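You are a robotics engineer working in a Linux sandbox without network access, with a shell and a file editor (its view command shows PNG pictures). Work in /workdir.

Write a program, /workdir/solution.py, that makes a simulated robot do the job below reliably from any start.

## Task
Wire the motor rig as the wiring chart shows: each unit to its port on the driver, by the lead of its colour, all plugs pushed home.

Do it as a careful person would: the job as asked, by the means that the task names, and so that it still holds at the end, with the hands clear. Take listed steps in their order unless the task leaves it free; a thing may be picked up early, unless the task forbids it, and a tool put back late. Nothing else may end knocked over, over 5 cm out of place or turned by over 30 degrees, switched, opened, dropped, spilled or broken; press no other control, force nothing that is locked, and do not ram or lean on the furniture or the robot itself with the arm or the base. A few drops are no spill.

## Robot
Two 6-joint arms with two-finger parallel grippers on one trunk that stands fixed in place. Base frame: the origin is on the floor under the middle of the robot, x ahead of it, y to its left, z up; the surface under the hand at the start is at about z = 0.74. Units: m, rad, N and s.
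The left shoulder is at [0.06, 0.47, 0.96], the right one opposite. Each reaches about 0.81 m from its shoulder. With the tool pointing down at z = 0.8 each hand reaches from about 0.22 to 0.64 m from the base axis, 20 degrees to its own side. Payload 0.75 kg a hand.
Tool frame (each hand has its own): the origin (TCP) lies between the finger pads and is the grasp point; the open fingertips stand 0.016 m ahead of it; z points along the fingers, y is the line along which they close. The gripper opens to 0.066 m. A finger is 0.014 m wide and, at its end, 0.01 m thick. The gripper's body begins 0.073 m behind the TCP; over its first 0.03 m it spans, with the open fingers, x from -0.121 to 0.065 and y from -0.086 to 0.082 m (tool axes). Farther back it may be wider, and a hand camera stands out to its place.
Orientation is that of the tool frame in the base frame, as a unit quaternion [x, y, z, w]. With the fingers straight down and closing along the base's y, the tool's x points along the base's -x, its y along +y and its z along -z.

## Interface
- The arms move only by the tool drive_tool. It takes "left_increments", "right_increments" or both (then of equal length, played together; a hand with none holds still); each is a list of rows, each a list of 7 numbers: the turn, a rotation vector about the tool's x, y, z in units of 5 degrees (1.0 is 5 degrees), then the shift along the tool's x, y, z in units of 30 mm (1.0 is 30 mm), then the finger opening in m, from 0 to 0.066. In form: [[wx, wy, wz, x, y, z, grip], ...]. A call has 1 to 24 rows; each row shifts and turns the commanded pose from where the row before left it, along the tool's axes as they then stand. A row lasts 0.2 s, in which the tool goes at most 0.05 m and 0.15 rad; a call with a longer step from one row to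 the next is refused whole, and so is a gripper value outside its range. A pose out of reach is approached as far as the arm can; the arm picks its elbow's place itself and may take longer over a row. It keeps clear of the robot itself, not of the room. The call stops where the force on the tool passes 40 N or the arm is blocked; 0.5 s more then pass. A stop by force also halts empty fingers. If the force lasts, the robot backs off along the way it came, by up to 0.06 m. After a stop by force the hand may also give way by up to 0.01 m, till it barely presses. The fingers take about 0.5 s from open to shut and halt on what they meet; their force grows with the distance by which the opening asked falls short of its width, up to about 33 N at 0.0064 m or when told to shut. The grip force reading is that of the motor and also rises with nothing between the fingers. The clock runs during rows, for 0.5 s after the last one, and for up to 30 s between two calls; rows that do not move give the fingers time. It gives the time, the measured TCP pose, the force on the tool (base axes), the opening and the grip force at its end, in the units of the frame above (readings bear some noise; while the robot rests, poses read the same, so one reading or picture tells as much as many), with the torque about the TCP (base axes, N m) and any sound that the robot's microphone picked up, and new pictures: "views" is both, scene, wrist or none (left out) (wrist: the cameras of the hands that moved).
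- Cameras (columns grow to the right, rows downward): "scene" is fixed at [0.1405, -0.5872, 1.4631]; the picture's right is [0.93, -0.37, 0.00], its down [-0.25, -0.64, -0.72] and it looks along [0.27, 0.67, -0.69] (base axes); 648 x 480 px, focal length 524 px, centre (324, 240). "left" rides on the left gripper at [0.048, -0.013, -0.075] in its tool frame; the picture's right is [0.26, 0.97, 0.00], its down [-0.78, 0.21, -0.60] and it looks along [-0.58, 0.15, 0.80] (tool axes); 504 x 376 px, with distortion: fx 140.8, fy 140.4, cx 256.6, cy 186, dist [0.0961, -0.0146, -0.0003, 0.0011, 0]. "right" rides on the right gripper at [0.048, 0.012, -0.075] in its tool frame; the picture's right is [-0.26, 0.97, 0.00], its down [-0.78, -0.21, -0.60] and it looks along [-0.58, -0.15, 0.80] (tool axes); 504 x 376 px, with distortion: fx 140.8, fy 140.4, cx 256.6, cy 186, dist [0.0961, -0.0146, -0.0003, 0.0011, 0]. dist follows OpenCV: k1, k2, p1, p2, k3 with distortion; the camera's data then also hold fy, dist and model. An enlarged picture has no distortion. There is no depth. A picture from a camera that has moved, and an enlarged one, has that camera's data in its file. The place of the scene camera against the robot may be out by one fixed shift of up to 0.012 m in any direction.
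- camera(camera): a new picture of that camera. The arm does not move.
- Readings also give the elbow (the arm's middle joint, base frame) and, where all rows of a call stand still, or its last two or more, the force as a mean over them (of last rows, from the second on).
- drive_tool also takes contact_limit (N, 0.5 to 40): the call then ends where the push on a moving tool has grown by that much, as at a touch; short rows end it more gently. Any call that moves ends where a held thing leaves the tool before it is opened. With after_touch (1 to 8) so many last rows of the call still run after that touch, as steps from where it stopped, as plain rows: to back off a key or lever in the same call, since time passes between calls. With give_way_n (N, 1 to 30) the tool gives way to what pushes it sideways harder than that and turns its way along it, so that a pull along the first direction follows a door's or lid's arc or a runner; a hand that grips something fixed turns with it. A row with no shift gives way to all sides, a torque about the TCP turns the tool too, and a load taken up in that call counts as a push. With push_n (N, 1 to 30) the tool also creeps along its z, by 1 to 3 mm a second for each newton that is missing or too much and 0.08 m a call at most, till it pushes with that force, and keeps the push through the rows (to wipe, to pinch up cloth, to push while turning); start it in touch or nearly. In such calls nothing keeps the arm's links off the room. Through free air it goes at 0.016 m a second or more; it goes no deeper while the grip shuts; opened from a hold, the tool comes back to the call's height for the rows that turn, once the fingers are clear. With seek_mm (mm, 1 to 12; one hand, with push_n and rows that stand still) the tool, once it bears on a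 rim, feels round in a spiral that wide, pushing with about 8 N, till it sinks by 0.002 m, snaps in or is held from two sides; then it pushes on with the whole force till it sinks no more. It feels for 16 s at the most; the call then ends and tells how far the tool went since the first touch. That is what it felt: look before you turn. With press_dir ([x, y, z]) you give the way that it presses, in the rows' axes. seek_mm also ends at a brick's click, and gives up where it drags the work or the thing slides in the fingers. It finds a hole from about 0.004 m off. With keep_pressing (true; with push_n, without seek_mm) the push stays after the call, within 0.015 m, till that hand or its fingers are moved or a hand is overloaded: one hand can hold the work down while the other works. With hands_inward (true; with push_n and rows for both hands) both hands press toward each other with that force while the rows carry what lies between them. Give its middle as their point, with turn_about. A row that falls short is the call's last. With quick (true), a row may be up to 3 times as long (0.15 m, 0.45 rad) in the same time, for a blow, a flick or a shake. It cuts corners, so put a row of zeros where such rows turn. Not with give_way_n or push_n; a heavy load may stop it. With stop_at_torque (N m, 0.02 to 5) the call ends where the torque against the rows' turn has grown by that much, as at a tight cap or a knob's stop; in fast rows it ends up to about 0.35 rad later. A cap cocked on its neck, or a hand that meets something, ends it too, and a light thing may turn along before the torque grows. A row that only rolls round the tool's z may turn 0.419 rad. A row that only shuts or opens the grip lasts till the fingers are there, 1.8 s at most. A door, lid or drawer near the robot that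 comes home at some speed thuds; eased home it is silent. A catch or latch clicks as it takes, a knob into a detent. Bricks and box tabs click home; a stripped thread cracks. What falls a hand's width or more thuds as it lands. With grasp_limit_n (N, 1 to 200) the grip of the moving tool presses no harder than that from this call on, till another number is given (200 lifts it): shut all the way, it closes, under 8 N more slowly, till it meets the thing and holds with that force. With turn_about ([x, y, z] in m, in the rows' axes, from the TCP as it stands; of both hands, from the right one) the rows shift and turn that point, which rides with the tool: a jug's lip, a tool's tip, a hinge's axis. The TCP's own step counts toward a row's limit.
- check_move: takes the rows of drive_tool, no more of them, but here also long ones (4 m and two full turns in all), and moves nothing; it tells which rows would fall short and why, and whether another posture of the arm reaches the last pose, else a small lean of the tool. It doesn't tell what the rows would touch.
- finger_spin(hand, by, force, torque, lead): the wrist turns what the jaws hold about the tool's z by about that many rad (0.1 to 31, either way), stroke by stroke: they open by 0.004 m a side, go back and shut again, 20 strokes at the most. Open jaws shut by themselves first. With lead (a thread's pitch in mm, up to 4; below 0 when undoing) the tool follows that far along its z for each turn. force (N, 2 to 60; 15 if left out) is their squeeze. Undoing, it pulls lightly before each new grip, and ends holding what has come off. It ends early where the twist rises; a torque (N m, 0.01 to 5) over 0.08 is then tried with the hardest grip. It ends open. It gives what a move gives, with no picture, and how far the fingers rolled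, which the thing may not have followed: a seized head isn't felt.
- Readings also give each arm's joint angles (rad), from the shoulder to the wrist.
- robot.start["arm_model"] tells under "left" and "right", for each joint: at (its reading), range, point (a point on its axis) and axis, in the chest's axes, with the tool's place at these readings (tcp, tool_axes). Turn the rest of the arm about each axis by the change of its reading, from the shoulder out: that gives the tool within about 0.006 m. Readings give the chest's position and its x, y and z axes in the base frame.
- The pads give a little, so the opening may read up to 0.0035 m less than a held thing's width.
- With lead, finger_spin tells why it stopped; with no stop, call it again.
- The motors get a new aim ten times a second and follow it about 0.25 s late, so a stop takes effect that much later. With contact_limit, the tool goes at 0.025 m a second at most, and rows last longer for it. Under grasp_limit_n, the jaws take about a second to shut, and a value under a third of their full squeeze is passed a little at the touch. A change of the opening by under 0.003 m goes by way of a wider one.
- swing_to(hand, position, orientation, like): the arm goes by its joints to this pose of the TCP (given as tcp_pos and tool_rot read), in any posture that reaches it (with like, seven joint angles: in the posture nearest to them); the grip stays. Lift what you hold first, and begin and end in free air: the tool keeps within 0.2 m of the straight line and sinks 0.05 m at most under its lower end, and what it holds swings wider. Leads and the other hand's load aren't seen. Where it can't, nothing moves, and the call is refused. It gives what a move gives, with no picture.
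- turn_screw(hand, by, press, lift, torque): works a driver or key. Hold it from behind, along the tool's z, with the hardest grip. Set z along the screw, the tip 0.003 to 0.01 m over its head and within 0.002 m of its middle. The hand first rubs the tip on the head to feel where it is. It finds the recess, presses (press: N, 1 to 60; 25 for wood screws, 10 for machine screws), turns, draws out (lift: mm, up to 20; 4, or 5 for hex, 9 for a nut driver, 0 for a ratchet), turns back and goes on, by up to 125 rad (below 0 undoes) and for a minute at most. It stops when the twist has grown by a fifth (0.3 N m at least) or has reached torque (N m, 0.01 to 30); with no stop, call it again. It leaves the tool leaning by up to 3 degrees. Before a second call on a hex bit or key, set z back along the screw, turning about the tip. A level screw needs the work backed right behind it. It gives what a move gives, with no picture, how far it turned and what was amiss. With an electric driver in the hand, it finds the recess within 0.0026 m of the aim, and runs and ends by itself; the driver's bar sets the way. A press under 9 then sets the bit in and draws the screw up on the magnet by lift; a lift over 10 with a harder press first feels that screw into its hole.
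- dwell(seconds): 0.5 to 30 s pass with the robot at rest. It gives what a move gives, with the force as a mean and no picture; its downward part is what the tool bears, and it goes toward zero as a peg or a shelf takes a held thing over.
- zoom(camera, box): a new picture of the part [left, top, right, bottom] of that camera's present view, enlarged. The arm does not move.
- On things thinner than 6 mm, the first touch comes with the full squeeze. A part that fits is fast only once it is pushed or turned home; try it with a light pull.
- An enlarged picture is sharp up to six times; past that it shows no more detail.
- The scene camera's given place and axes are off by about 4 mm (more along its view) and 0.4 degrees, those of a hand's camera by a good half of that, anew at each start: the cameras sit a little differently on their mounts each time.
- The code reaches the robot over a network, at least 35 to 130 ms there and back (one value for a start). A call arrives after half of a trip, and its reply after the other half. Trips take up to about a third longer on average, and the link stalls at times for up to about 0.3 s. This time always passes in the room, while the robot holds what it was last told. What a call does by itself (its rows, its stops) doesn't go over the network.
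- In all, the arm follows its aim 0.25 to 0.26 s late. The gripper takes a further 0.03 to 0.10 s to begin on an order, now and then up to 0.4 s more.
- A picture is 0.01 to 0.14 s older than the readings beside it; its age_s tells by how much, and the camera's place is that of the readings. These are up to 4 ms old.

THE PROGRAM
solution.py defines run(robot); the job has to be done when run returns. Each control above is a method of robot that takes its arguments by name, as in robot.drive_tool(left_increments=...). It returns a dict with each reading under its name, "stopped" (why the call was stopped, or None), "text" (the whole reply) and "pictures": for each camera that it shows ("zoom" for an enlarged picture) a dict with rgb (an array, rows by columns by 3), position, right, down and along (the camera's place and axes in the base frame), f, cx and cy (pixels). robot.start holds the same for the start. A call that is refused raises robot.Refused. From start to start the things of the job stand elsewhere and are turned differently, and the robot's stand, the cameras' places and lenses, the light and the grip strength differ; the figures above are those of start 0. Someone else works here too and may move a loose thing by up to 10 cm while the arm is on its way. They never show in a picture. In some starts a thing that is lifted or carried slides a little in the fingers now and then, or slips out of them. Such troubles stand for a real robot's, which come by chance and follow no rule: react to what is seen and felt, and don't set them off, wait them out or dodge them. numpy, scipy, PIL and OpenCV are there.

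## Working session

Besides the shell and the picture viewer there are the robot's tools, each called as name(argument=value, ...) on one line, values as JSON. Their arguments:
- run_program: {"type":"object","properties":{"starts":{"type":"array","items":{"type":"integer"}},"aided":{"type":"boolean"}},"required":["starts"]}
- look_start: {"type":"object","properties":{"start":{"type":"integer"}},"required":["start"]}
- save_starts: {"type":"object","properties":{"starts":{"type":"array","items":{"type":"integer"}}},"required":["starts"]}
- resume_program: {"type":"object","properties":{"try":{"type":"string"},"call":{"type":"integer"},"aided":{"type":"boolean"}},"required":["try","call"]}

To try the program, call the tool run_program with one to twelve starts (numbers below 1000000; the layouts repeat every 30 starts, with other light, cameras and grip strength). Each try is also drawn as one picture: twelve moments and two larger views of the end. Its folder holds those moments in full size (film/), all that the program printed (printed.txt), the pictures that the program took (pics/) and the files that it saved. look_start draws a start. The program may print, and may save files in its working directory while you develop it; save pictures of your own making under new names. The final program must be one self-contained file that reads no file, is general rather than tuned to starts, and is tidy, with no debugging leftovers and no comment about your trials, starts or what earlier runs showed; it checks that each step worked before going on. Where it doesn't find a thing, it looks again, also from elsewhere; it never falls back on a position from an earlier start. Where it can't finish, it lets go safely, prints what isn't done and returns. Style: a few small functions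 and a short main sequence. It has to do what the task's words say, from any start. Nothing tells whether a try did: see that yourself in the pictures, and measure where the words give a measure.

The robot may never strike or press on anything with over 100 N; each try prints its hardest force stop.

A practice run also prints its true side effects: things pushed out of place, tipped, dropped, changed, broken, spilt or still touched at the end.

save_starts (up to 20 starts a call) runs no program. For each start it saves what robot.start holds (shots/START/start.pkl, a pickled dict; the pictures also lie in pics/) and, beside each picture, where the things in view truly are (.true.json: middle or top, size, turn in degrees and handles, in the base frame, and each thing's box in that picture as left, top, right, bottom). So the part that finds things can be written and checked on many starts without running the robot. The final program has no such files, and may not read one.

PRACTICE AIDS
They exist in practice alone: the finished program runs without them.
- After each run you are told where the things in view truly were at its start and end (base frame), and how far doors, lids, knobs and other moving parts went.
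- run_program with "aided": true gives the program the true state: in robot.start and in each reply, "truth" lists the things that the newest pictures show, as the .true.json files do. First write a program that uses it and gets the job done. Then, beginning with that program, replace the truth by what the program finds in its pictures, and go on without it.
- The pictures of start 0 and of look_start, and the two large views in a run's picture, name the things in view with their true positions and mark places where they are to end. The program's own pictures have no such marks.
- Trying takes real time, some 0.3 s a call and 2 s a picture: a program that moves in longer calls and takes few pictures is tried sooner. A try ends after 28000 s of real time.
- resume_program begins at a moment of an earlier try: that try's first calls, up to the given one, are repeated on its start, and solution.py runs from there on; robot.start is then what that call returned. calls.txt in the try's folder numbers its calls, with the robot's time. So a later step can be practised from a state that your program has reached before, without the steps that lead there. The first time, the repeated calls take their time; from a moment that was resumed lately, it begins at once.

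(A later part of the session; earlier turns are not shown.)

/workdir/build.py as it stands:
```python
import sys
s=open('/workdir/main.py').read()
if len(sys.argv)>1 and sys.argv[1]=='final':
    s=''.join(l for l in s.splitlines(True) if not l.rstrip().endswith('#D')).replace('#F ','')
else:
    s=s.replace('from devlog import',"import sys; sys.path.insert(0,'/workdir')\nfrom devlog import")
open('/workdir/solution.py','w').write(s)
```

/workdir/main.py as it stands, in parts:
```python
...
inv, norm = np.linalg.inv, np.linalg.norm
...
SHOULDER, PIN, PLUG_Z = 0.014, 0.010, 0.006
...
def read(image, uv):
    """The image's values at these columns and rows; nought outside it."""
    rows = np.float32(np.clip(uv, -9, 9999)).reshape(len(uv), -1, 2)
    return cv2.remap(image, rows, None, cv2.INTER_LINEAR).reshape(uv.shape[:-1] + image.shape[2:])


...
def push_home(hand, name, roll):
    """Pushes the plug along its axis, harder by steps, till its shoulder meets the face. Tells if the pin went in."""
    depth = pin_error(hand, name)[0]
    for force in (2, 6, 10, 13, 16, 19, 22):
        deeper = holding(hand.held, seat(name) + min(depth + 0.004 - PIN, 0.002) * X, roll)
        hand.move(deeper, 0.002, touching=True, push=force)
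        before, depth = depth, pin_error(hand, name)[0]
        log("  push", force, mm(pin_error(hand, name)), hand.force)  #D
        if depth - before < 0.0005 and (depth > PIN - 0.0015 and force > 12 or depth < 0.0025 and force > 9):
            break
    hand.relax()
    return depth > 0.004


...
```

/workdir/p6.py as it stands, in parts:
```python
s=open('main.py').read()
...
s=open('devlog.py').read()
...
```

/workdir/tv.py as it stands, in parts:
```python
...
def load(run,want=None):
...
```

run_program(starts=[150,151,152,153,154,155,156,157,158,159,160,161])

```text
start 150: the program ran to its end; ended at 933 s after 694 calls; force stops 0; side effects: none; picture: runs/027_start150/film.png
truly, at the start (base frame, m): red lead middle [0.305, 0.22, 0.744]; red plug middle [0.416, 0.227, 0.746], turned -97.0 degrees; red plug middle [0.41, 0.183, 0.746], turned -98.0 degrees; yellow lead middle [0.313, 0.02, 0.743]; yellow plug middle [0.423, 0.003, 0.746], turned -110.0 degrees; yellow plug middle [0.408, -0.038, 0.746], turned -110.0 degrees; blue lead middle [0.359, 0.267, 0.743]; blue plug middle [0.446, 0.337, 0.746], turned -63.0 degrees; blue plug middle [0.466, 0.298, 0.746], turned -63.0 degrees; orange lead middle [0.281, -0.262, 0.743]; orange plug middle [0.381, -0.212, 0.746], turned -75.0 degrees; orange plug middle [0.392, -0.255, 0.746], turned -75.0 degrees; white lead middle [0.339, 0.133, 0.743]; white plug middle [0.449, 0.123, 0.746], turned -106.0 degrees; white plug middle [0.437, 0.081, 0.746], turned -106.0 degrees; green lead middle [0.232, -0.102, 0.742]
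truly, at the end (base frame, m): red lead middle [0.432, 0.218, 0.775]; red plug middle [0.506, 0.33, 0.785], turned 90.0 degrees; red plug middle [0.506, 0.12, 0.785], turned 90.0 degrees; yellow lead middle [0.421, 0.149, 0.761]; yellow plug middle [0.506, 0.26, 0.785], turned -90.0 degrees; yellow plug middle [0.506, 0.04, 0.785], turned -90.0 degrees; blue lead middle [0.406, 0.138, 0.769]; blue plug middle [0.506, 0.08, 0.785], turned -90.0 degrees; blue plug middle [0.506, 0.19, 0.785], turned 90.0 degrees; orange lead middle [0.402, -0.097, 0.765]; orange plug middle [0.506, -0.04, 0.785], turned -90.0 degrees; orange plug middle [0.506, -0.15, 0.785], turned -90.0 degrees; white lead middle [0.439, -0.11, 0.769]; white plug middle [0.506, -0.22, 0.785], turned -90.0 degrees; white plug middle [0.506, 0.0, 0.785], turned -89.0 degrees; green lead middle [0.413, -0.183, 0.769]
All twelve plugs are home.

start 151: the program ran to its end; ended at 748 s after 582 calls; force stops 0; side effects: none; picture: runs/027_start151/film.png
truly, at the start (base frame, m): red lead middle [0.345, 0.14, 0.743]; red plug middle [0.453, 0.158, 0.746], turned -89.0 degrees; red plug middle [0.455, 0.114, 0.746], turned -97.0 degrees; yellow lead middle [0.334, -0.075, 0.743]; yellow plug middle [0.443, -0.096, 0.746], turned -112.0 degrees; yellow plug middle [0.426, -0.137, 0.746], turned -112.0 degrees; blue lead middle [0.327, 0.236, 0.744]; blue plug middle [0.433, 0.267, 0.746], turned 110.0 degrees; blue plug middle [0.429, 0.215, 0.746], turned 76.0 degrees; orange lead middle [0.325, -0.34, 0.743]; orange plug middle [0.429, -0.302, 0.746], turned -81.0 degrees; orange plug middle [0.436, -0.345, 0.746], turned -81.0 degrees; white lead middle [0.286,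 0.027, 0.743]; white plug middle [0.395, 0.006, 0.746], turned -113.0 degrees; white plug middle [0.378, -0.035, 0.746], turned -113.0 degrees; green lead middle [0.36, -0.249, 0.743]
truly, at the end (base frame, m): red lead middle [0.414, 0.174, 0.763]; red plug middle [0.506, 0.28, 0.785], turned -89.0 degrees; red plug middle [0.506, 0.07, 0.785], turned -90.0 degrees; yellow lead middle [0.428, 0.116, 0.769]; yellow plug middle [0.506, -0.01, 0.785], turned -91.0 degrees; yellow plug middle [0.506, 0.21, 0.785], turned -91.0 degrees; blue lead middle [0.41, 0.088, 0.777]; blue plug middle [0.506, 0.03, 0.785], turned 90.0 degrees; blue plug middle [0.506, 0.14, 0.785], turned -91.0 degrees; orange lead middle [0.402, -0.145, 0.763]; orange plug middle [0.506, -0.09, 0.785], turned -90.0 degrees; orange plug middle [0.506, -0.2, 0.785], turned -90.0 degrees; white lead middle [0.417, -0.162, 0.765]; white plug middle [0.506, -0.05, 0.785], turned -90.0 degrees; white plug middle [0.506, -0.27, 0.785], turned -90.0 degrees; green lead middle [0.414, -0.234, 0.765]
All twelve plugs are home.

start 152: the program ran to its end; ended at 1462 s after 925 calls; force stops 0; side effects: none; picture: runs/027_start152/film.png
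truly, at the start (base frame, m): red lead middle [0.353, 0.165, 0.744]; red plug middle [0.466, 0.171, 0.746], turned 95.0 degrees; red plug middle [0.452, 0.145, 0.746], turned 72.0 degrees; yellow lead middle [0.347, -0.078, 0.743]; yellow plug middle [0.437, -0.014, 0.746], turned -66.0 degrees; yellow plug middle [0.455, -0.054, 0.746], turned -66.0 degrees; blue lead middle [0.328, 0.304, 0.743]; blue plug middle [0.421, 0.365, 0.746], turned -68.0 degrees; blue plug middle [0.437, 0.325, 0.746], turned -68.0 degrees; orange lead middle [0.363, -0.278, 0.743]; orange plug middle [0.472, -0.258, 0.746], turned -91.0 degrees; orange plug middle [0.472, -0.302, 0.746], turned -91.0 degrees; white lead middle [0.321, 0.145, 0.744]; white plug middle [0.419, 0.098, 0.746], turned -128.0 degrees; white plug middle [0.394, 0.061, 0.746], turned -128.0 degrees; green lead middle [0.323, -0.193, 0.743]
truly, at the end (base frame, m): red lead middle [0.437, 0.202, 0.777]; red plug middle [0.505, 0.329, 0.785], turned 93.0 degrees; red plug middle [0.506, 0.12, 0.785], turned -90.0 degrees; yellow lead middle [0.425, 0.129, 0.765]; yellow plug middle [0.506, 0.26, 0.785], turned -89.0 degrees; yellow plug middle [0.506, 0.04, 0.785], turned -90.0 degrees; blue lead middle [0.417, 0.118, 0.765]; blue plug middle [0.506, 0.08, 0.785], turned -90.0 degrees; blue plug middle [0.506, 0.19, 0.785], turned -89.0 degrees; orange lead middle [0.411, -0.096, 0.764]; orange plug middle [0.506, -0.15, 0.785], turned -91.0 degrees; orange plug middle [0.506, -0.04, 0.785], turned -90.0 degrees; white lead middle [0.429, -0.11, 0.769]; white plug middle [0.506, 0.0, 0.785], turned -88.0 degrees; white plug middle [0.506, -0.219, 0.785], turned -92.0 degrees; green lead middle [0.414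, -0.184, 0.764]
Setback: the left arm was stopped
All twelve plugs are home.

start 153: the program ran to its end; ended at 790 s after 600 calls; force stops 0; side effects: none; picture: runs/027_start153/film.png
truly, at the start (base frame, m): red lead middle [0.183, 0.113, 0.742]; red plug middle [0.294, 0.121, 0.746], turned -97.0 degrees; red plug middle [0.288, 0.077, 0.746], turned -97.0 degrees; yellow lead middle [0.254, -0.045, 0.743]; yellow plug middle [0.351, 0.009, 0.746], turned -73.0 degrees; yellow plug middle [0.365, -0.033, 0.746], turned -72.0 degrees; blue lead middle [0.226, 0.225, 0.743]; blue plug middle [0.337, 0.236, 0.746], turned -96.0 degrees; blue plug middle [0.332, 0.193, 0.746], turned -96.0 degrees; orange lead middle [0.195, -0.281, 0.743]; orange plug middle [0.281, -0.21, 0.746], turned -62.0 degrees; orange plug middle [0.301, -0.249, 0.746], turned -62.0 degrees; white lead middle [0.31, 0.044, 0.743]; white plug middle [0.405, 0.1, 0.746], turned -71.0 degrees; white plug middle [0.42, 0.058, 0.746], turned -71.0 degrees; green lead middle [0.209, -0.067, 0.744]
truly, at the end (base frame, m): red lead middle [0.379, 0.225, 0.77]; red plug middle [0.456, 0.12, 0.785], turned -90.0 degrees; red plug middle [0.456, 0.33, 0.785], turned -90.0 degrees; yellow lead middle [0.367, 0.149, 0.763]; yellow plug middle [0.456, 0.26, 0.785], turned -90.0 degrees; yellow plug middle [0.456, 0.04, 0.785], turned -90.0 degrees; blue lead middle [0.357, 0.144, 0.772]; blue plug middle [0.456, 0.08, 0.785], turned -90.0 degrees; blue plug middle [0.456, 0.19, 0.785], turned 90.0 degrees; orange lead middle [0.352, -0.094, 0.765]; orange plug middle [0.456, -0.04, 0.785], turned -90.0 degrees; orange plug middle [0.456, -0.15, 0.785],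 turned -90.0 degrees; white lead middle [0.366, -0.11, 0.765]; white plug middle [0.456, 0.0, 0.785], turned -90.0 degrees; white plug middle [0.456, -0.22, 0.785], turned -90.0 degrees; green lead middle [0.365, -0.184, 0.763]
All twelve plugs are home.

start 154: the program ran to its end; ended at 907 s after 666 calls; force stops 0; side effects: none; picture: runs/027_start154/film.png
truly, at the start (base frame, m): red lead middle [0.322, 0.069, 0.743]; red plug middle [0.434, 0.071, 0.746], turned -100.0 degrees; red plug middle [0.426, 0.028, 0.746], turned -100.0 degrees; yellow lead middle [0.28, -0.124, 0.744]; yellow plug middle [0.388, -0.153, 0.746], turned -119.0 degrees; yellow plug middle [0.366, -0.192, 0.746], turned -114.0 degrees; blue lead middle [0.338, 0.217, 0.743]; blue plug middle [0.445, 0.19, 0.746], turned -115.0 degrees; blue plug middle [0.426, 0.15, 0.746], turned -115.0 degrees; orange lead middle [0.265, -0.353, 0.743]; orange plug middle [0.367, -0.397, 0.746], turned -125.0 degrees; orange plug middle [0.342, -0.433, 0.746], turned -125.0 degrees; white lead middle [0.285, -0.091, 0.743]; white plug middle [0.38, -0.039, 0.746], turned -76.0 degrees; white plug middle [0.399, -0.088, 0.746], turned -80.0 degrees; green lead middle [0.343, -0.244, 0.743]
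truly, at the end (base frame, m): red lead middle [0.413, 0.074, 0.764]; red plug middle [0.506, 0.18, 0.785], turned -90.0 degrees; red plug middle [0.506, -0.03, 0.785], turned -90.0 degrees; yellow lead middle [0.464, 0.016, 0.785]; yellow plug middle [0.506, 0.11, 0.785], turned -90.0 degrees; yellow plug middle [0.506, -0.11, 0.785], turned -91.0 degrees; blue lead middle [0.474, -0.061, 0.766]; blue plug middle [0.506, -0.07, 0.785], turned -90.0 degrees; blue plug middle [0.506, 0.04, 0.785], turned -90.0 degrees; orange lead middle [0.402, -0.246, 0.765]; orange plug middle [0.506, -0.19, 0.785], turned -90.0 degrees; orange plug middle [0.506, -0.3, 0.785], turned -90.0 degrees; white lead middle [0.415, -0.252, 0.766]; white plug middle [0.506, -0.151, 0.785], turned -88.0 degrees; white plug middle [0.505, -0.369, 0.785], turned -93.0 degrees; green lead middle [0.415, -0.335, 0.763]
All twelve plugs are home.

start 155: the program ran to its end; ended at 813 s after 569 calls; force stops 0; side effects: none; picture: runs/027_start155/film.png
truly, at the start (base frame, m): red lead middle [0.287, 0.18, 0.743]; red plug middle [0.396, 0.193, 0.746], turned -96.0 degrees; red plug middle [0.394, 0.148, 0.746], turned -89.0 degrees; yellow lead middle [0.313, -0.026, 0.743]; yellow plug middle [0.423, -0.035, 0.746], turned -106.0 degrees; yellow plug middle [0.411, -0.078, 0.746], turned -106.0 degrees; blue lead middle [0.205, 0.184, 0.744]; blue plug middle [0.311, 0.241, 0.746], turned -62.0 degrees; blue plug middle [0.306, 0.18, 0.746], turned -73.0 degrees; orange lead middle [0.221, -0.277, 0.743]; orange plug middle [0.329, -0.254, 0.746], turned -89.0 degrees; orange plug middle [0.33, -0.298, 0.746], turned -89.0 degrees; white lead middle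 [0.29, 0.062, 0.743]; white plug middle [0.396, 0.095, 0.746], turned -85.0 degrees; white plug middle [0.4, 0.051, 0.746], turned -85.0 degrees; green lead middle [0.254, -0.127, 0.743]
truly, at the end (base frame, m): red lead middle [0.365, 0.222, 0.761]; red plug middle [0.455, 0.33, 0.784], turned -89.0 degrees; red plug middle [0.456, 0.12, 0.785], turned -90.0 degrees; yellow lead middle [0.375, 0.143, 0.767]; yellow plug middle [0.456, 0.04, 0.785], turned 90.0 degrees; yellow plug middle [0.455, 0.26, 0.785], turned -89.0 degrees; blue lead middle [0.368, 0.146, 0.775]; blue plug middle [0.456, 0.08, 0.785], turned 90.0 degrees; blue plug middle [0.456, 0.19, 0.785], turned 90.0 degrees; orange lead middle [0.356, -0.099, 0.772]; orange plug middle [0.456, -0.15, 0.785], turned 86.0 degrees; orange plug middle [0.456, -0.04, 0.785], turned -90.0 degrees; white lead middle [0.367, -0.11, 0.764]; white plug middle [0.456, 0.0, 0.785], turned -90.0 degrees; white plug middle [0.456, -0.22, 0.785], turned -91.0 degrees; green lead middle [0.365, -0.185, 0.763]
All twelve plugs are home.

start 156: the program ran to its end; ended at 958 s after 697 calls; force stops 0; side effects: none; picture: runs/027_start156/film.png
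truly, at the start (base frame, m): red lead middle [0.251, 0.083, 0.743]; red plug middle [0.362, 0.079, 0.746], turned -104.0 degrees; red plug middle [0.351, 0.036, 0.746], turned -104.0 degrees; yellow lead middle [0.318, -0.132, 0.744]; yellow plug middle [0.436, -0.132, 0.746], turned -93.0 degrees; yellow plug middle [0.412, -0.17, 0.746], turned -95.0 degrees; blue lead middle [0.326, 0.203, 0.743]; blue plug middle [0.424, 0.255, 0.746], turned -73.0 degrees; blue plug middle [0.437, 0.213, 0.746], turned -73.0 degrees; orange lead middle [0.329, -0.417, 0.743]; orange plug middle [0.434, -0.38, 0.746], turned -82.0 degrees; orange plug middle [0.44, -0.424, 0.746], turned -82.0 degrees; white lead middle [0.296, -0.082, 0.743]; white plug middle [0.387, -0.018, 0.746], turned -68.0 degrees; white plug middle [0.404, -0.059, 0.746], turned -68.0 degrees; green lead middle [0.307, -0.284, 0.743]
truly, at the end (base frame, m): red lead middle [0.413, 0.125, 0.764]; red plug middle [0.506, 0.23, 0.785], turned -89.0 degrees; red plug middle [0.506, 0.02, 0.785], turned -90.0 degrees; yellow lead middle [0.473, 0.075, 0.776]; yellow plug middle [0.506, -0.06, 0.785], turned -90.0 degrees; yellow plug middle [0.506, 0.16, 0.785], turned -90.0 degrees; blue lead middle [0.419, 0.015, 0.772]; blue plug middle [0.506, 0.09, 0.785], turned -90.0 degrees; blue plug middle [0.506, -0.02, 0.785], turned -79.0 degrees; orange lead middle [0.406, -0.198, 0.771]; orange plug middle [0.506, -0.25, 0.785], turned -176.0 degrees; orange plug middle [0.506, -0.14, 0.785], turned -90.0 degrees; white lead middle [0.417, -0.21, 0.764]; white plug middle [0.506, -0.1, 0.785], turned -90.0 degrees; white plug middle [0.506, -0.32, 0.785], turned -90.0 degrees; green lead middle [0.415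, -0.284, 0.762]
Setback: the blue plug is not seen in the fingers
Setback: another lead lies over the blue plug
All twelve plugs are home.

start 157: the program ran to its end; ended at 841 s after 609 calls; force stops 0; side effects: none; picture: runs/027_start157/film.png
truly, at the start (base frame, m): red lead middle [0.218, 0.107, 0.741]; red plug middle [0.327, 0.13, 0.746], turned -89.0 degrees; red plug middle [0.328, 0.086, 0.746], turned -89.0 degrees; yellow lead middle [0.287, -0.013, 0.743]; yellow plug middle [0.397, -0.027, 0.746], turned -109.0 degrees; yellow plug middle [0.383, -0.069, 0.746], turned -109.0 degrees; blue lead middle [0.243, 0.302, 0.742]; blue plug middle [0.353, 0.322, 0.746], turned -91.0 degrees; blue plug middle [0.352, 0.278, 0.746], turned -91.0 degrees; orange lead middle [0.3, -0.318, 0.743]; orange plug middle [0.376, -0.237, 0.746], turned -55.0 degrees; orange plug middle [0.401, -0.273, 0.746], turned -55.0 degrees; white lead middle [0.346, 0.099, 0.745]; white plug middle [0.451, 0.066, 0.746], turned -121.0 degrees; white plug middle [0.428, 0.028, 0.746], turned -121.0 degrees; green lead middle [0.296, -0.184, 0.743]
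truly, at the end (base frame, m): red lead middle [0.418, 0.222, 0.779]; red plug middle [0.506, 0.12, 0.785], turned -90.0 degrees; red plug middle [0.506, 0.33, 0.785], turned -90.0 degrees; yellow lead middle [0.416, 0.15, 0.765]; yellow plug middle [0.506, 0.26, 0.785], turned -89.0 degrees; yellow plug middle [0.506, 0.04, 0.785], turned -90.0 degrees; blue lead middle [0.402, 0.135, 0.764]; blue plug middle [0.506, 0.19, 0.785], turned -90.0 degrees; blue plug middle [0.506, 0.08, 0.785], turned -90.0 degrees; orange lead middle [0.411, -0.095, 0.766]; orange plug middle [0.506, -0.15, 0.785], turned -90.0 degrees; orange plug middle [0.506, -0.04, 0.785], turned -90.0 degrees; white lead middle [0.428, -0.124, 0.769]; white plug middle [0.506, -0.22, 0.785], turned -90.0 degrees; white plug middle [0.506, 0.0, 0.785], turned -90.0 degrees; green lead middle [0.415, -0.185, 0.764]
All twelve plugs are home.

start 158: the program ran to its end; ended at 1345 s after 1019 calls; force stops 0; side effects: none; picture: runs/027_start158/film.png
truly, at the start (base frame, m): red lead middle [0.275, 0.143, 0.743]; red plug middle [0.381, 0.177, 0.746], turned -84.0 degrees; red plug middle [0.386, 0.133, 0.746], turned -84.0 degrees; yellow lead middle [0.343, -0.024, 0.743]; yellow plug middle [0.451, 0.0, 0.746], turned -89.0 degrees; yellow plug middle [0.452, -0.044, 0.746], turned -89.0 degrees; blue lead middle [0.369, 0.39, 0.743]; blue plug middle [0.472, 0.348, 0.746], turned -124.0 degrees; blue plug middle [0.448, 0.311, 0.746], turned -124.0 degrees; orange lead middle [0.316, -0.276, 0.743]; orange plug middle [0.417, -0.23, 0.746], turned -77.0 degrees; orange plug middle [0.427, -0.273, 0.746], turned -77.0 degrees; white lead middle [0.367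, 0.093, 0.743]; white plug middle [0.476, 0.108, 0.746], turned -94.0 degrees; white plug middle [0.473, 0.064, 0.746], turned -94.0 degrees; green lead middle [0.273, -0.092, 0.743]
truly, at the end (base frame, m): red lead middle [0.42, 0.227, 0.759]; red plug middle [0.506, 0.33, 0.785], turned -90.0 degrees; red plug middle [0.506, 0.12, 0.785], turned -90.0 degrees; yellow lead middle [0.416, 0.15, 0.765]; yellow plug middle [0.506, 0.26, 0.786], turned -89.0 degrees; yellow plug middle [0.506, 0.04, 0.785], turned -90.0 degrees; blue lead middle [0.41, 0.135, 0.766]; blue plug middle [0.506, 0.08, 0.785], turned -90.0 degrees; blue plug middle [0.506, 0.19, 0.785], turned -90.0 degrees; orange lead middle [0.402, -0.095, 0.762]; orange plug middle [0.506, -0.04, 0.785], turned -90.0 degrees; orange plug middle [0.506, -0.15, 0.784], turned -91.0 degrees; white lead middle [0.438, -0.127, 0.776]; white plug middle [0.506, -0.22, 0.785], turned -90.0 degrees; white plug middle [0.506, 0.0, 0.785], turned -89.0 degrees; green lead middle [0.413, -0.176, 0.775]
Setback: another lead lies over the green plug
Setback: something is under the fingers
Setback: the white plug is not to be had where it was seen
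Setback: the right arm was stopped
All twelve plugs are home.

start 159: the program ran to its end; ended at 819 s after 643 calls; force stops 0; side effects: none; picture: runs/027_start159/film.png
truly, at the start (base frame, m): red lead middle [0.26, 0.168, 0.743]; red plug middle [0.371, 0.175, 0.746], turned -98.0 degrees; red plug middle [0.365, 0.132, 0.746], turned -98.0 degrees; yellow lead middle [0.299, -0.131, 0.745]; yellow plug middle [0.402, -0.089, 0.746], turned -87.0 degrees; yellow plug middle [0.404, -0.133, 0.746], turned -87.0 degrees; blue lead middle [0.192, 0.28, 0.742]; blue plug middle [0.299, 0.247, 0.746], turned -118.0 degrees; blue plug middle [0.278, 0.209, 0.746], turned -118.0 degrees; orange lead middle [0.234, -0.311, 0.743]; orange plug middle [0.331, -0.257, 0.746], turned -72.0 degrees; orange plug middle [0.345, -0.299, 0.746], turned -72.0 degrees; white lead middle [0.279, -0.063, 0.743]; white plug middle [0.351, 0.021, 0.746], turned -52.0 degrees; white plug middle [0.378, -0.014, 0.746], turned -52.0 degrees; green lead middle [0.251, -0.221, 0.743]
truly, at the end (base frame, m): red lead middle [0.363, 0.175, 0.764]; red plug middle [0.456, 0.28, 0.785], turned -90.0 degrees; red plug middle [0.456, 0.07, 0.785], turned -90.0 degrees; yellow lead middle [0.387, 0.099, 0.772]; yellow plug middle [0.456, -0.01, 0.785], turned -90.0 degrees; yellow plug middle [0.456, 0.21, 0.785], turned -90.0 degrees; blue lead middle [0.352, 0.09, 0.767]; blue plug middle [0.456, 0.14, 0.785], turned -90.0 degrees; blue plug middle [0.456, 0.03, 0.785], turned -90.0 degrees; orange lead middle [0.352, -0.146, 0.764]; orange plug middle [0.456, -0.09, 0.785], turned -90.0 degrees; orange plug middle [0.456, -0.2, 0.785], turned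 -90.0 degrees; white lead middle [0.367, -0.16, 0.764]; white plug middle [0.456, -0.05, 0.785], turned -90.0 degrees; white plug middle [0.456, -0.27, 0.785], turned -90.0 degrees; green lead middle [0.364, -0.234, 0.764]
All twelve plugs are home.

start 160: the program ran to its end; ended at 821 s after 626 calls; force stops 0; side effects: none; picture: runs/027_start160/film.png
truly, at the start (base frame, m): red lead middle [0.263, 0.072, 0.743]; red plug middle [0.354, 0.136, 0.746], turned -66.0 degrees; red plug middle [0.372, 0.096, 0.746], turned -66.0 degrees; yellow lead middle [0.361, -0.103, 0.743]; yellow plug middle [0.471, -0.088, 0.746], turned -93.0 degrees; yellow plug middle [0.469, -0.132, 0.746], turned -93.0 degrees; blue lead middle [0.306, 0.327, 0.743]; blue plug middle [0.413, 0.298, 0.746], turned -117.0 degrees; blue plug middle [0.393, 0.259, 0.746], turned -117.0 degrees; orange lead middle [0.367, -0.283, 0.744]; orange plug middle [0.473, -0.319, 0.746], turned -119.0 degrees; orange plug middle [0.449, -0.356, 0.746], turned -116.0 degrees; white lead middle [0.364, 0.046, 0.743]; white plug middle [0.476, 0.064, 0.746], turned -103.0 degrees; white plug middle [0.466, 0.021, 0.746], turned -103.0 degrees; green lead middle [0.356, -0.235, 0.743]
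truly, at the end (base frame, m): red lead middle [0.414, 0.175, 0.764]; red plug middle [0.506, 0.28, 0.785], turned -90.0 degrees; red plug middle [0.506, 0.07, 0.785], turned -90.0 degrees; yellow lead middle [0.42, 0.107, 0.772]; yellow plug middle [0.506, -0.01, 0.785], turned -90.0 degrees; yellow plug middle [0.506, 0.21, 0.785], turned 88.0 degrees; blue lead middle [0.41, 0.086, 0.765]; blue plug middle [0.506, 0.03, 0.785], turned -90.0 degrees; blue plug middle [0.506, 0.14, 0.785], turned -90.0 degrees; orange lead middle [0.402, -0.145, 0.763]; orange plug middle [0.506, -0.09, 0.785], turned -90.0 degrees; orange plug middle [0.506, -0.2, 0.785], turned -90.0 degrees; white lead middle [0.426, -0.146, 0.775]; white plug middle [0.506, -0.27, 0.785], turned -90.0 degrees; white plug middle [0.506, -0.05, 0.785], turned 90.0 degrees; green lead middle [0.413, -0.238, 0.773]
All twelve plugs are home.

start 161: the program ran to its end; ended at 1025 s after 728 calls; force stops 1, the hardest at 40 N; side effects: none; picture: runs/027_start161/film.png
truly, at the start (base frame, m): red lead middle [0.35, 0.143, 0.743]; red plug middle [0.461, 0.132, 0.746], turned -106.0 degrees; red plug middle [0.448, 0.09, 0.746], turned -107.0 degrees; yellow lead middle [0.345, -0.194, 0.743]; yellow plug middle [0.443, -0.143, 0.746], turned -74.0 degrees; yellow plug middle [0.455, -0.185, 0.746], turned -74.0 degrees; blue lead middle [0.307, 0.184, 0.743]; blue plug middle [0.405, 0.238, 0.746], turned -73.0 degrees; blue plug middle [0.417, 0.196, 0.746], turned -74.0 degrees; orange lead middle [0.273, -0.34, 0.744]; orange plug middle [0.369, -0.279, 0.746], turned -70.0 degrees; orange plug middle [0.383, -0.336, 0.746], turned -74.0 degrees; white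 lead middle [0.331, 0.066, 0.743]; white plug middle [0.434, 0.026, 0.746], turned -122.0 degrees; white plug middle [0.411, -0.011, 0.746], turned -122.0 degrees; green lead middle [0.34, -0.281, 0.743]
truly, at the end (base frame, m): red lead middle [0.413, 0.121, 0.763]; red plug middle [0.506, 0.229, 0.785], turned -88.0 degrees; red plug middle [0.506, 0.02, 0.785], turned -90.0 degrees; yellow lead middle [0.476, 0.072, 0.78]; yellow plug middle [0.506, -0.06, 0.785], turned -90.0 degrees; yellow plug middle [0.506, 0.159, 0.785], turned -89.0 degrees; blue lead middle [0.409, 0.042, 0.768]; blue plug middle [0.506, -0.02, 0.785], turned -90.0 degrees; blue plug middle [0.506, 0.09, 0.785], turned 91.0 degrees; orange lead middle [0.402, -0.198, 0.764]; orange plug middle [0.506, -0.14, 0.785], turned -90.0 degrees; orange plug middle [0.506, -0.25, 0.785], turned -90.0 degrees; white lead middle [0.417, -0.21, 0.764]; white plug middle [0.506, -0.1, 0.785], turned -90.0 degrees; white plug middle [0.506, -0.32, 0.785], turned -90.0 degrees; green lead middle [0.414, -0.284, 0.767]
Setback: the right arm was stopped
Setback: another lead lies over the blue plug
Setback: another lead lies over the blue plug
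All twelve plugs are home.
```

```bash
cd /workdir; cat tp.py; ls runs/027_start161/pics | tail -4; cat runs/027_start161/pics/$(ls runs/027_start161/pics | grep json | tail -1) | cut -c1-600; grep -v "drive_tool$\|zoom$" runs/027_start161/calls.txt | head
```

```text
import sys,glob,os,cv2,json,numpy as np
run,lo,hi=sys.argv[1],int(sys.argv[2]),int(sys.argv[3]);cond=sys.argv[4];cols=int(sys.argv[5]);sc=float(sys.argv[6])
ims=[]
for f in sorted(glob.glob(f'runs/{run}/pics/*_zoom.png'),key=lambda f:int(os.path.basename(f).split('_')[0])):
    n=int(os.path.basename(f).split('_')[0])
    if not lo<=n<=hi: continue
    j=json.load(open(f[:-3]+'json'));x,y,z=j['position'];F=j['f']
    if not eval(cond,dict(n=n,x=x,y=y,z=z,f=F)): continue
    im=cv2.imread(f);im=np.ascontiguousarray(np.uint8(255*(im/255)**0.8)[::-1,::-1]);im=cv2.resize(im,(int(504*sc),int(376*sc)),interpolation=cv2.INTER_AREA)
    cv2.putText(im,f'{n} y{y:.2f} z{z:.2f} f{F:.0f}',(3,13),0,0.45,(255,255,0),1,cv2.LINE_AA);ims.append(im)
print(len(ims));ims=ims[:36];ims+=[ims[0]*0]*(-len(ims)%cols)
cv2.imwrite('v/a.png',np.vstack([np.hstack(ims[i:i+cols]) for i in range(0,len(ims),cols)]))
779_zoom.json
779_zoom.png
780_zoom.json
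780_zoom.png
{"position": [0.4171, -0.3724, 0.8921], "right": [0.1073, 0.9941, 0.0194], "down": [0.4629, -0.0671, 0.8838], "along": [0.8798, -0.0859, -0.4674], "f": 662.8, "cx": 313.6, "cy": 513.5, "age_s": 0.037}
```

```bash
cd /workdir && cat > tg.py <<'E'
import sys,glob,os,cv2,json,numpy as np
# last close picture of sockets 6 and LAMP (green plugs) in each run
ims=[]
for d in sorted(glob.glob(f'runs/{sys.argv[1]}_*')):
    F=sorted(glob.glob(d+'/pics/*_zoom.png'),key=lambda f:int(os.path.basename(f).split('_')[0]))
    J=[json.load(open(f[:-3]+'json')) for f in F[-40:]];F=F[-40:]
    y=np.array([j['position'][1] for j in J])
    for dy in (0.21,0):
        k=np.nonzero(np.abs(y-y[-1]-dy)<0.019)[0][-1]
        im=cv2.imread(F[k]);im=np.ascontiguousarray(np.uint8(255*(im/255)**0.7)[::-1,::-1]);im=cv2.resize(im,(252,188),interpolation=cv2.INTER_AREA)
        cv2.putText(im,d.split('start')[-1]+(' 6' if dy else ' LAMP'),(3,13),0,0.5,(255,255,0),1,cv2.LINE_AA);ims.append(im)
ims+=[ims[0]*0]*(-len(ims)%6)
cv2.imwrite('v/a.png',np.vstack([np.hstack(ims[i:i+6]) for i in range(0,len(ims),6)]))
E
python3 tg.py 027
```

```text
(no output)
```

View /workdir/v/a.png

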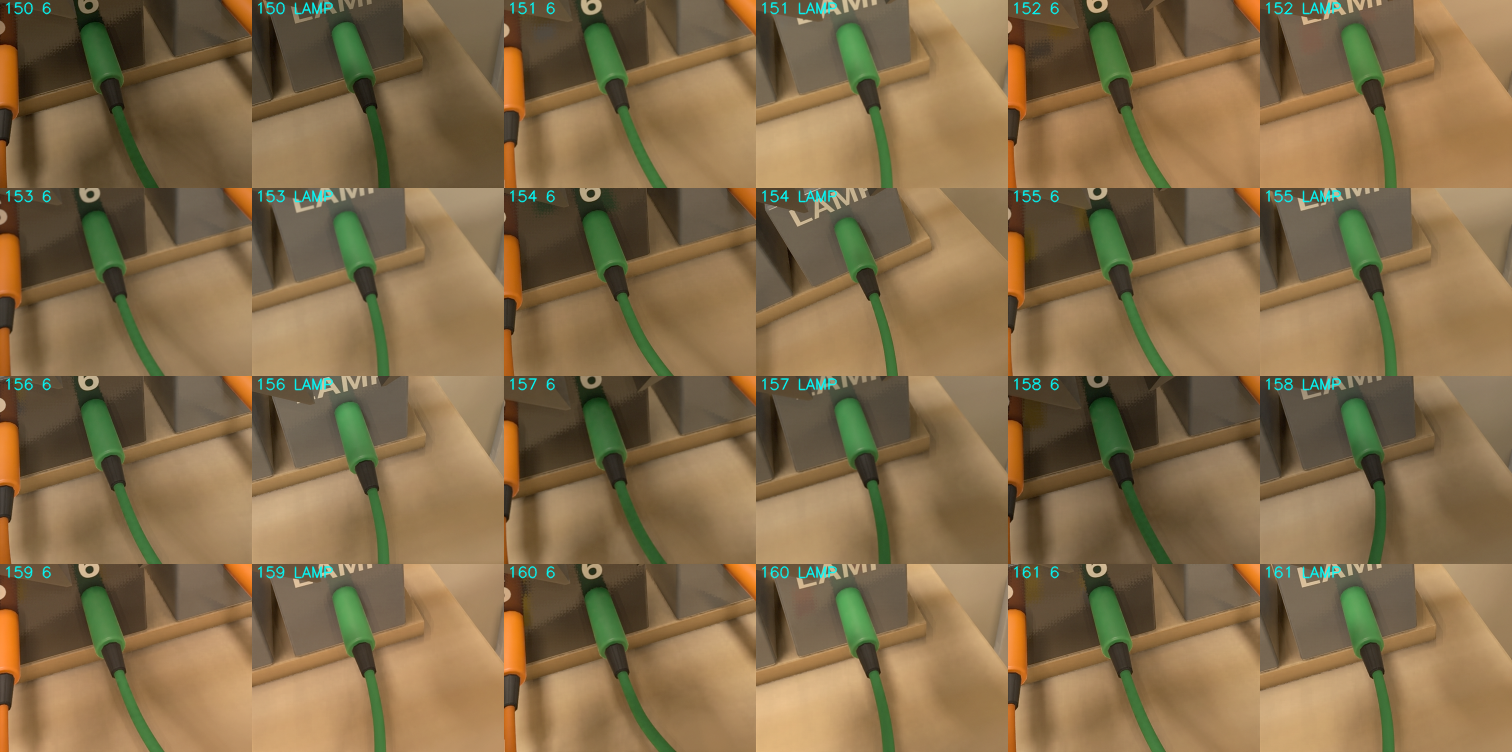

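View /workdir/runs/027_start161/film.png

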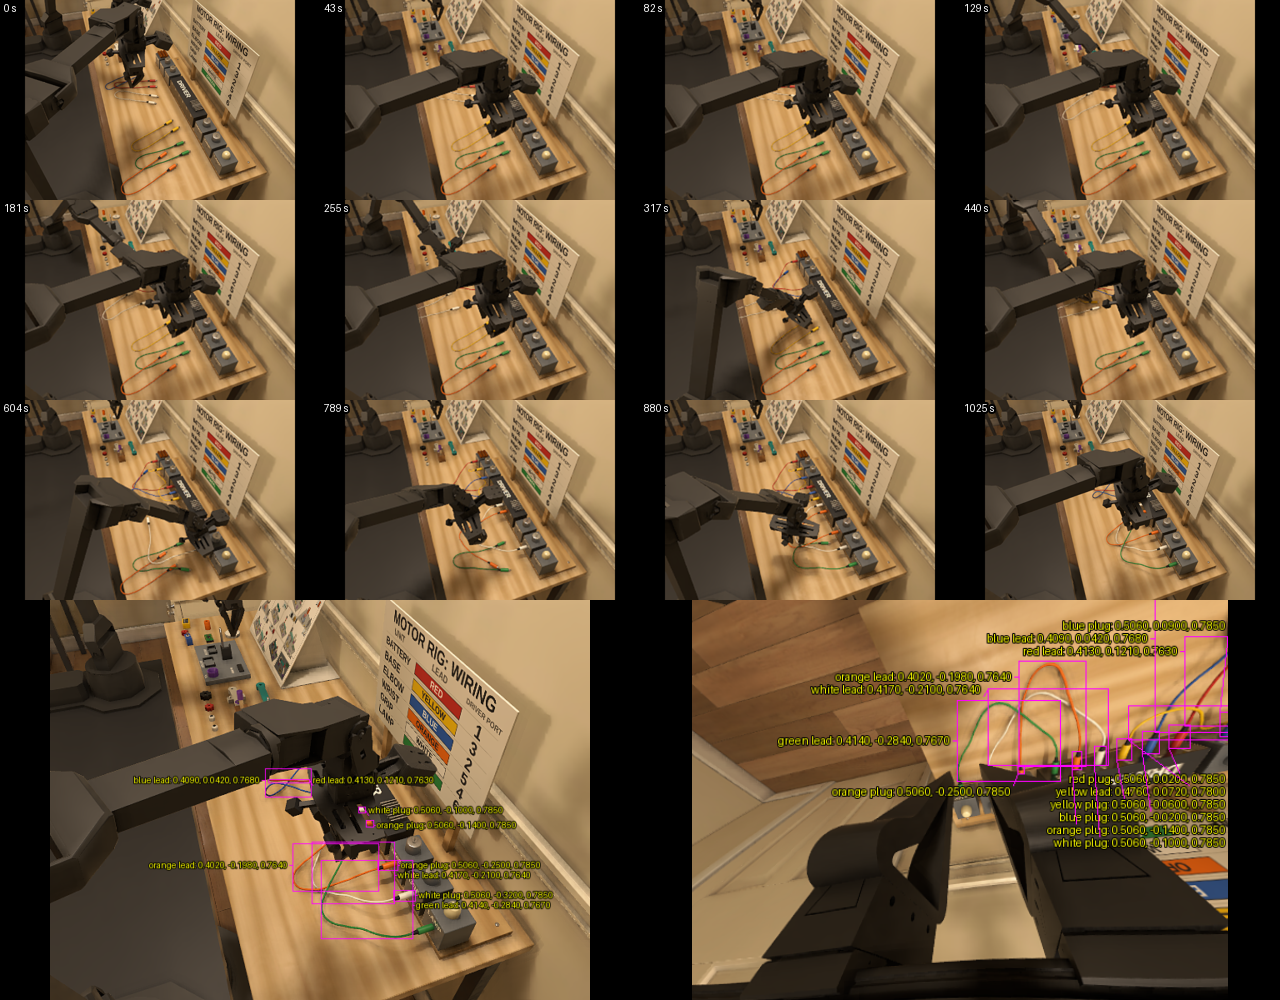

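```bash
cd /workdir && python3 - <<'E'
import glob,os,json
L=[l.split() for l in open('runs/027_start161/calls.txt')]
F=sorted(glob.glob('runs/027_start161/pics/*_zoom.json'),key=lambda f:int(os.path.basename(f).split('_')[0]))
Z=[l for l in L if l[3]=='zoom']
print(len(F),len(Z))
out=[]
for f,z in zip(F,Z):
    j=json.load(open(f))
    if 200<float(z[1])<440: out.append('%s/%s t%s y%.2f z%.2f'%(os.path.basename(f).split('_')[0],z[0],z[1],j['position'][1],j['position'][2]))
print(' | '.join(out))
E
```

```text
211 211
150/126 t210.0 y0.01 z0.86 | 159/134 t221.4 y0.01 z0.82 | 169/143 t234.0 y0.05 z0.98 | 174/147 t245.9 y0.18 z0.86 | 182/154 t256.7 y0.18 z0.82 | 185/157 t261.5 y-0.02 z0.88 | 186/158 t261.7 y-0.02 z0.88 | 187/159 t262.2 y-0.02 z0.88 | 190/162 t265.4 y-0.02 z0.84 | 203/174 t279.7 y-0.02 z0.88 | 204/175 t280.1 y-0.02 z0.88 | 205/176 t280.7 y-0.02 z0.88 | 209/179 t285.3 y0.21 z0.99 | 211/181 t288.0 y0.23 z1.01 | 213/183 t291.1 y0.05 z1.00 | 216/186 t297.7 y-0.13 z1.00 | 219/188 t301.5 y-0.29 z1.00 | 222/191 t307.4 y-0.16 z0.85 | 231/199 t317.5 y-0.15 z0.82 | 234/202 t321.7 y-0.04 z0.89 | 235/203 t322.3 y-0.04 z0.89 | 236/204 t322.8 y-0.04 z0.89 | 239/207 t326.0 y-0.04 z0.84 | 258/225 t350.9 y-0.04 z0.89 | 259/226 t351.4 y-0.04 z0.89 | 260/227 t351.9 y-0.04 z0.89 | 263/229 t354.6 y-0.15 z0.98 | 266/232 t360.8 y-0.15 z0.86 | 273/239 t369.3 y-0.15 z0.83 | 277/242 t374.4 y-0.04 z0.89 | 278/243 t374.8 y-0.04 z0.89 | 279/244 t375.3 y-0.04 z0.89 | 282/247 t378.4 y-0.04 z0.84 | 294/259 t392.5 y-0.04 z0.88 | 295/260 t393.0 y-0.04 z0.88 | 296/261 t393.4 y-0.04 z0.88 | 300/264 t397.1 y-0.17 z0.99 | 303/267 t403.3 y-0.10 z0.86 | 311/275 t413.4 y-0.11 z0.83 | 321/284 t426.1 y0.05 z0.97 | 325/288 t437.5 y0.05 z0.85
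```

```bash
cd /workdir && sed -n '207,226p' runs/027_start161/calls.txt | tr '\n' ';'; python3 tp.py 027_start161 222 300 "True" 5 0.6
```

```text
207 326.0 s zoom;208 327.2 s drive_tool;209 328.2 s drive_tool;210 329.2 s drive_tool;211 330.5 s drive_tool;212 331.7 s drive_tool;213 332.9 s drive_tool;214 334.4 s drive_tool;215 335.6 s drive_tool;216 336.9 s drive_tool;217 338.2 s drive_tool;218 340.9 s drive_tool;219 342.5 s drive_tool;220 343.9 s drive_tool;221 345.1 s drive_tool;222 346.9 s drive_tool;223 348.0 s drive_tool;224 350.9 s drive_tool;225 350.9 s zoom;226 351.4 s zoom;20
```

View /workdir/v/a.png

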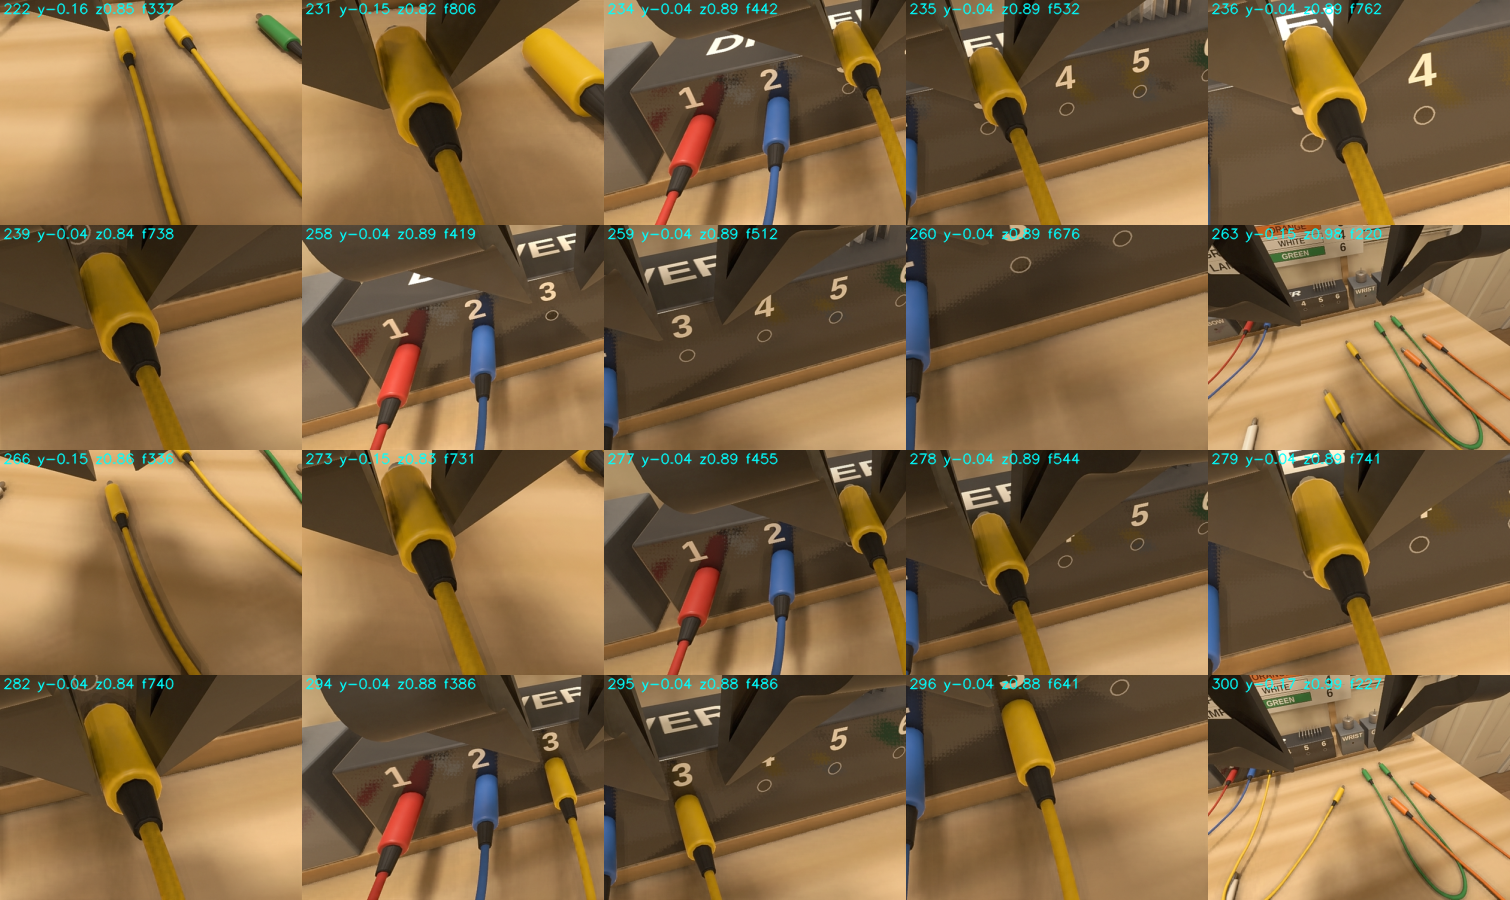

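```bash
cd /workdir && cat > t_push.py <<'E'
import glob,re,numpy as np,collections
S=[]
for f in glob.glob('runs/02[0135]_*/log.txt')+glob.glob('runs/026*/log.txt'):
    cur=None
    for l in open(f):
        if l.startswith('  push'):
            k=int(l.split()[1]);a=re.findall(r'\[.*?\]',l);e,F=eval(a[0]),eval(a[1])
            if k==2: cur=[];S.append((f,cur))
            cur.append((k,e[0],np.linalg.norm(F),F))
print(len(S),collections.Counter(c[-1][0] for f,c in S))
for k in (2,6,10,13,16,19,22):
    v=[x[2] for f,c in S for x in c if x[0]==k]
    print(k,len(v),np.percentile(v,[5,50,95,100]).round(1))
for f,c in sorted(S,key=lambda s:-max(x[2] for x in s[1]))[:8]: print(f[5:17],' '.join('%.1f/%.0f'%x[1:3] for x in c),c[-1][3])
print('full ones')
for f,c in [s for s in S if s[1][-1][0]==22][:10]: print(f[5:17],' '.join('%.1f/%.0f'%x[1:3] for x in c),c[-1][3])
E
python3 t_push.py
```

```text
441 Counter({16: 244, 13: 163, 19: 21, 22: 13})
2 441 [ 4.3  7.5 15.9 21.8]
6 441 [10.7 14.4 20.6 29.6]
10 441 [13.5 16.5 24.4 30.9]
13 441 [15.3 24.8 30.8 36.7]
16 278 [14.7 25.1 31.3 34. ]
19 34 [14.1 20.5 32.2 33.7]
22 13 [14.7 20.7 30.1 30.7]
023_start74/ 1.5/11 5.2/20 9.4/23 9.7/37 [-30.8, -18.5, 7.6]
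020_start14/ 0.7/11 3.9/17 9.2/22 9.6/34 [-29.1, -16.4, 7.1]
023_start83/ 1.2/10 4.7/14 9.8/22 10.1/34 [-28.8, 16.7, 7.1]
020_start13/ 0.8/9 4.4/17 9.4/18 10.0/30 9.9/34 [-30.0, -15.3, 4.6]
020_start15/ -2.9/7 2.2/12 5.0/21 8.6/24 10.7/30 10.8/34 [-30.2, 14.4, 4.1]
023_start88/ 1.8/11 5.9/19 10.5/24 10.8/34 [-29.8, 13.4, 7.7]
025_start71/ 0.7/7 3.9/13 8.5/14 9.7/28 9.9/33 [-32.0, -4.3, 7.6]
023_start87/ 1.4/14 4.3/14 8.2/19 9.4/26 9.8/33 [-28.6, -15.8, 5.0]
full ones
023_start83/ 1.7/8 4.9/21 6.3/28 6.6/15 7.0/19 10.2/33 10.3/31 [-28.1, 12.3, -1.4]
023_start75/ 1.8/10 5.0/18 5.6/10 9.4/9 11.5/25 12.0/18 13.4/16 [-15.6, 3.8, -0.6]
021_start25/ 1.1/5 5.3/13 7.3/22 10.3/20 11.7/22 12.2/22 12.3/21 [-20.6, 0.1, -2.6]
023_start77/ 1.1/7 4.7/14 10.0/15 11.1/27 11.7/15 12.2/16 12.8/17 [-16.1, -0.5, -5.5]
020_start21/ 1.7/6 5.2/13 9.1/14 11.0/20 12.1/20 12.6/24 13.2/19 [-19.2, -1.2, -1.3]
023_start89/ 1.2/7 5.1/16 9.8/15 11.1/26 11.7/25 12.4/17 12.7/16 [-15.2, 1.5, -4.7]
023_start74/ 1.5/13 5.4/19 9.3/18 11.4/15 11.9/12 12.8/15 13.2/22 [-20.8, -2.2, -7.2]
021_start28/ 7.9/13 8.0/14 8.4/27 9.3/27 10.1/17 10.9/22 11.0/21 [-21.2, 0.8, 1.9]
023_start71/ 0.8/10 4.1/16 7.6/17 10.2/22 10.9/22 11.8/16 12.6/22 [-21.2, -2.7, -5.2]
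020_start16/ 0.4/5 4.1/12 5.6/17 9.7/17 10.8/23 11.3/22 12.3/20 [-19.6, -0.2, -1.0]
```

```bash
cd /workdir && python3 - <<'E'
s=open('main.py').read()
a='''        if depth - before < 0.0005 and (depth > PIN - 0.0015 and force > 12 or depth < 0.0025 and force > 9):
            break
'''
b='''        halted = depth - before < 0.0005 and (depth > PIN - 0.0015 and force > 12 or depth < 0.0025 and force > 9)
        if halted or norm(hand.force) > 29:
            break
'''
assert a in s
open('main.py','w').write(s.replace(a,b))
E
python3 build.py; cp main.py main_028.py; df -h /workdir | tail -1
```

```text
/dev/vda        252G  5.3G   76G   7% /
```

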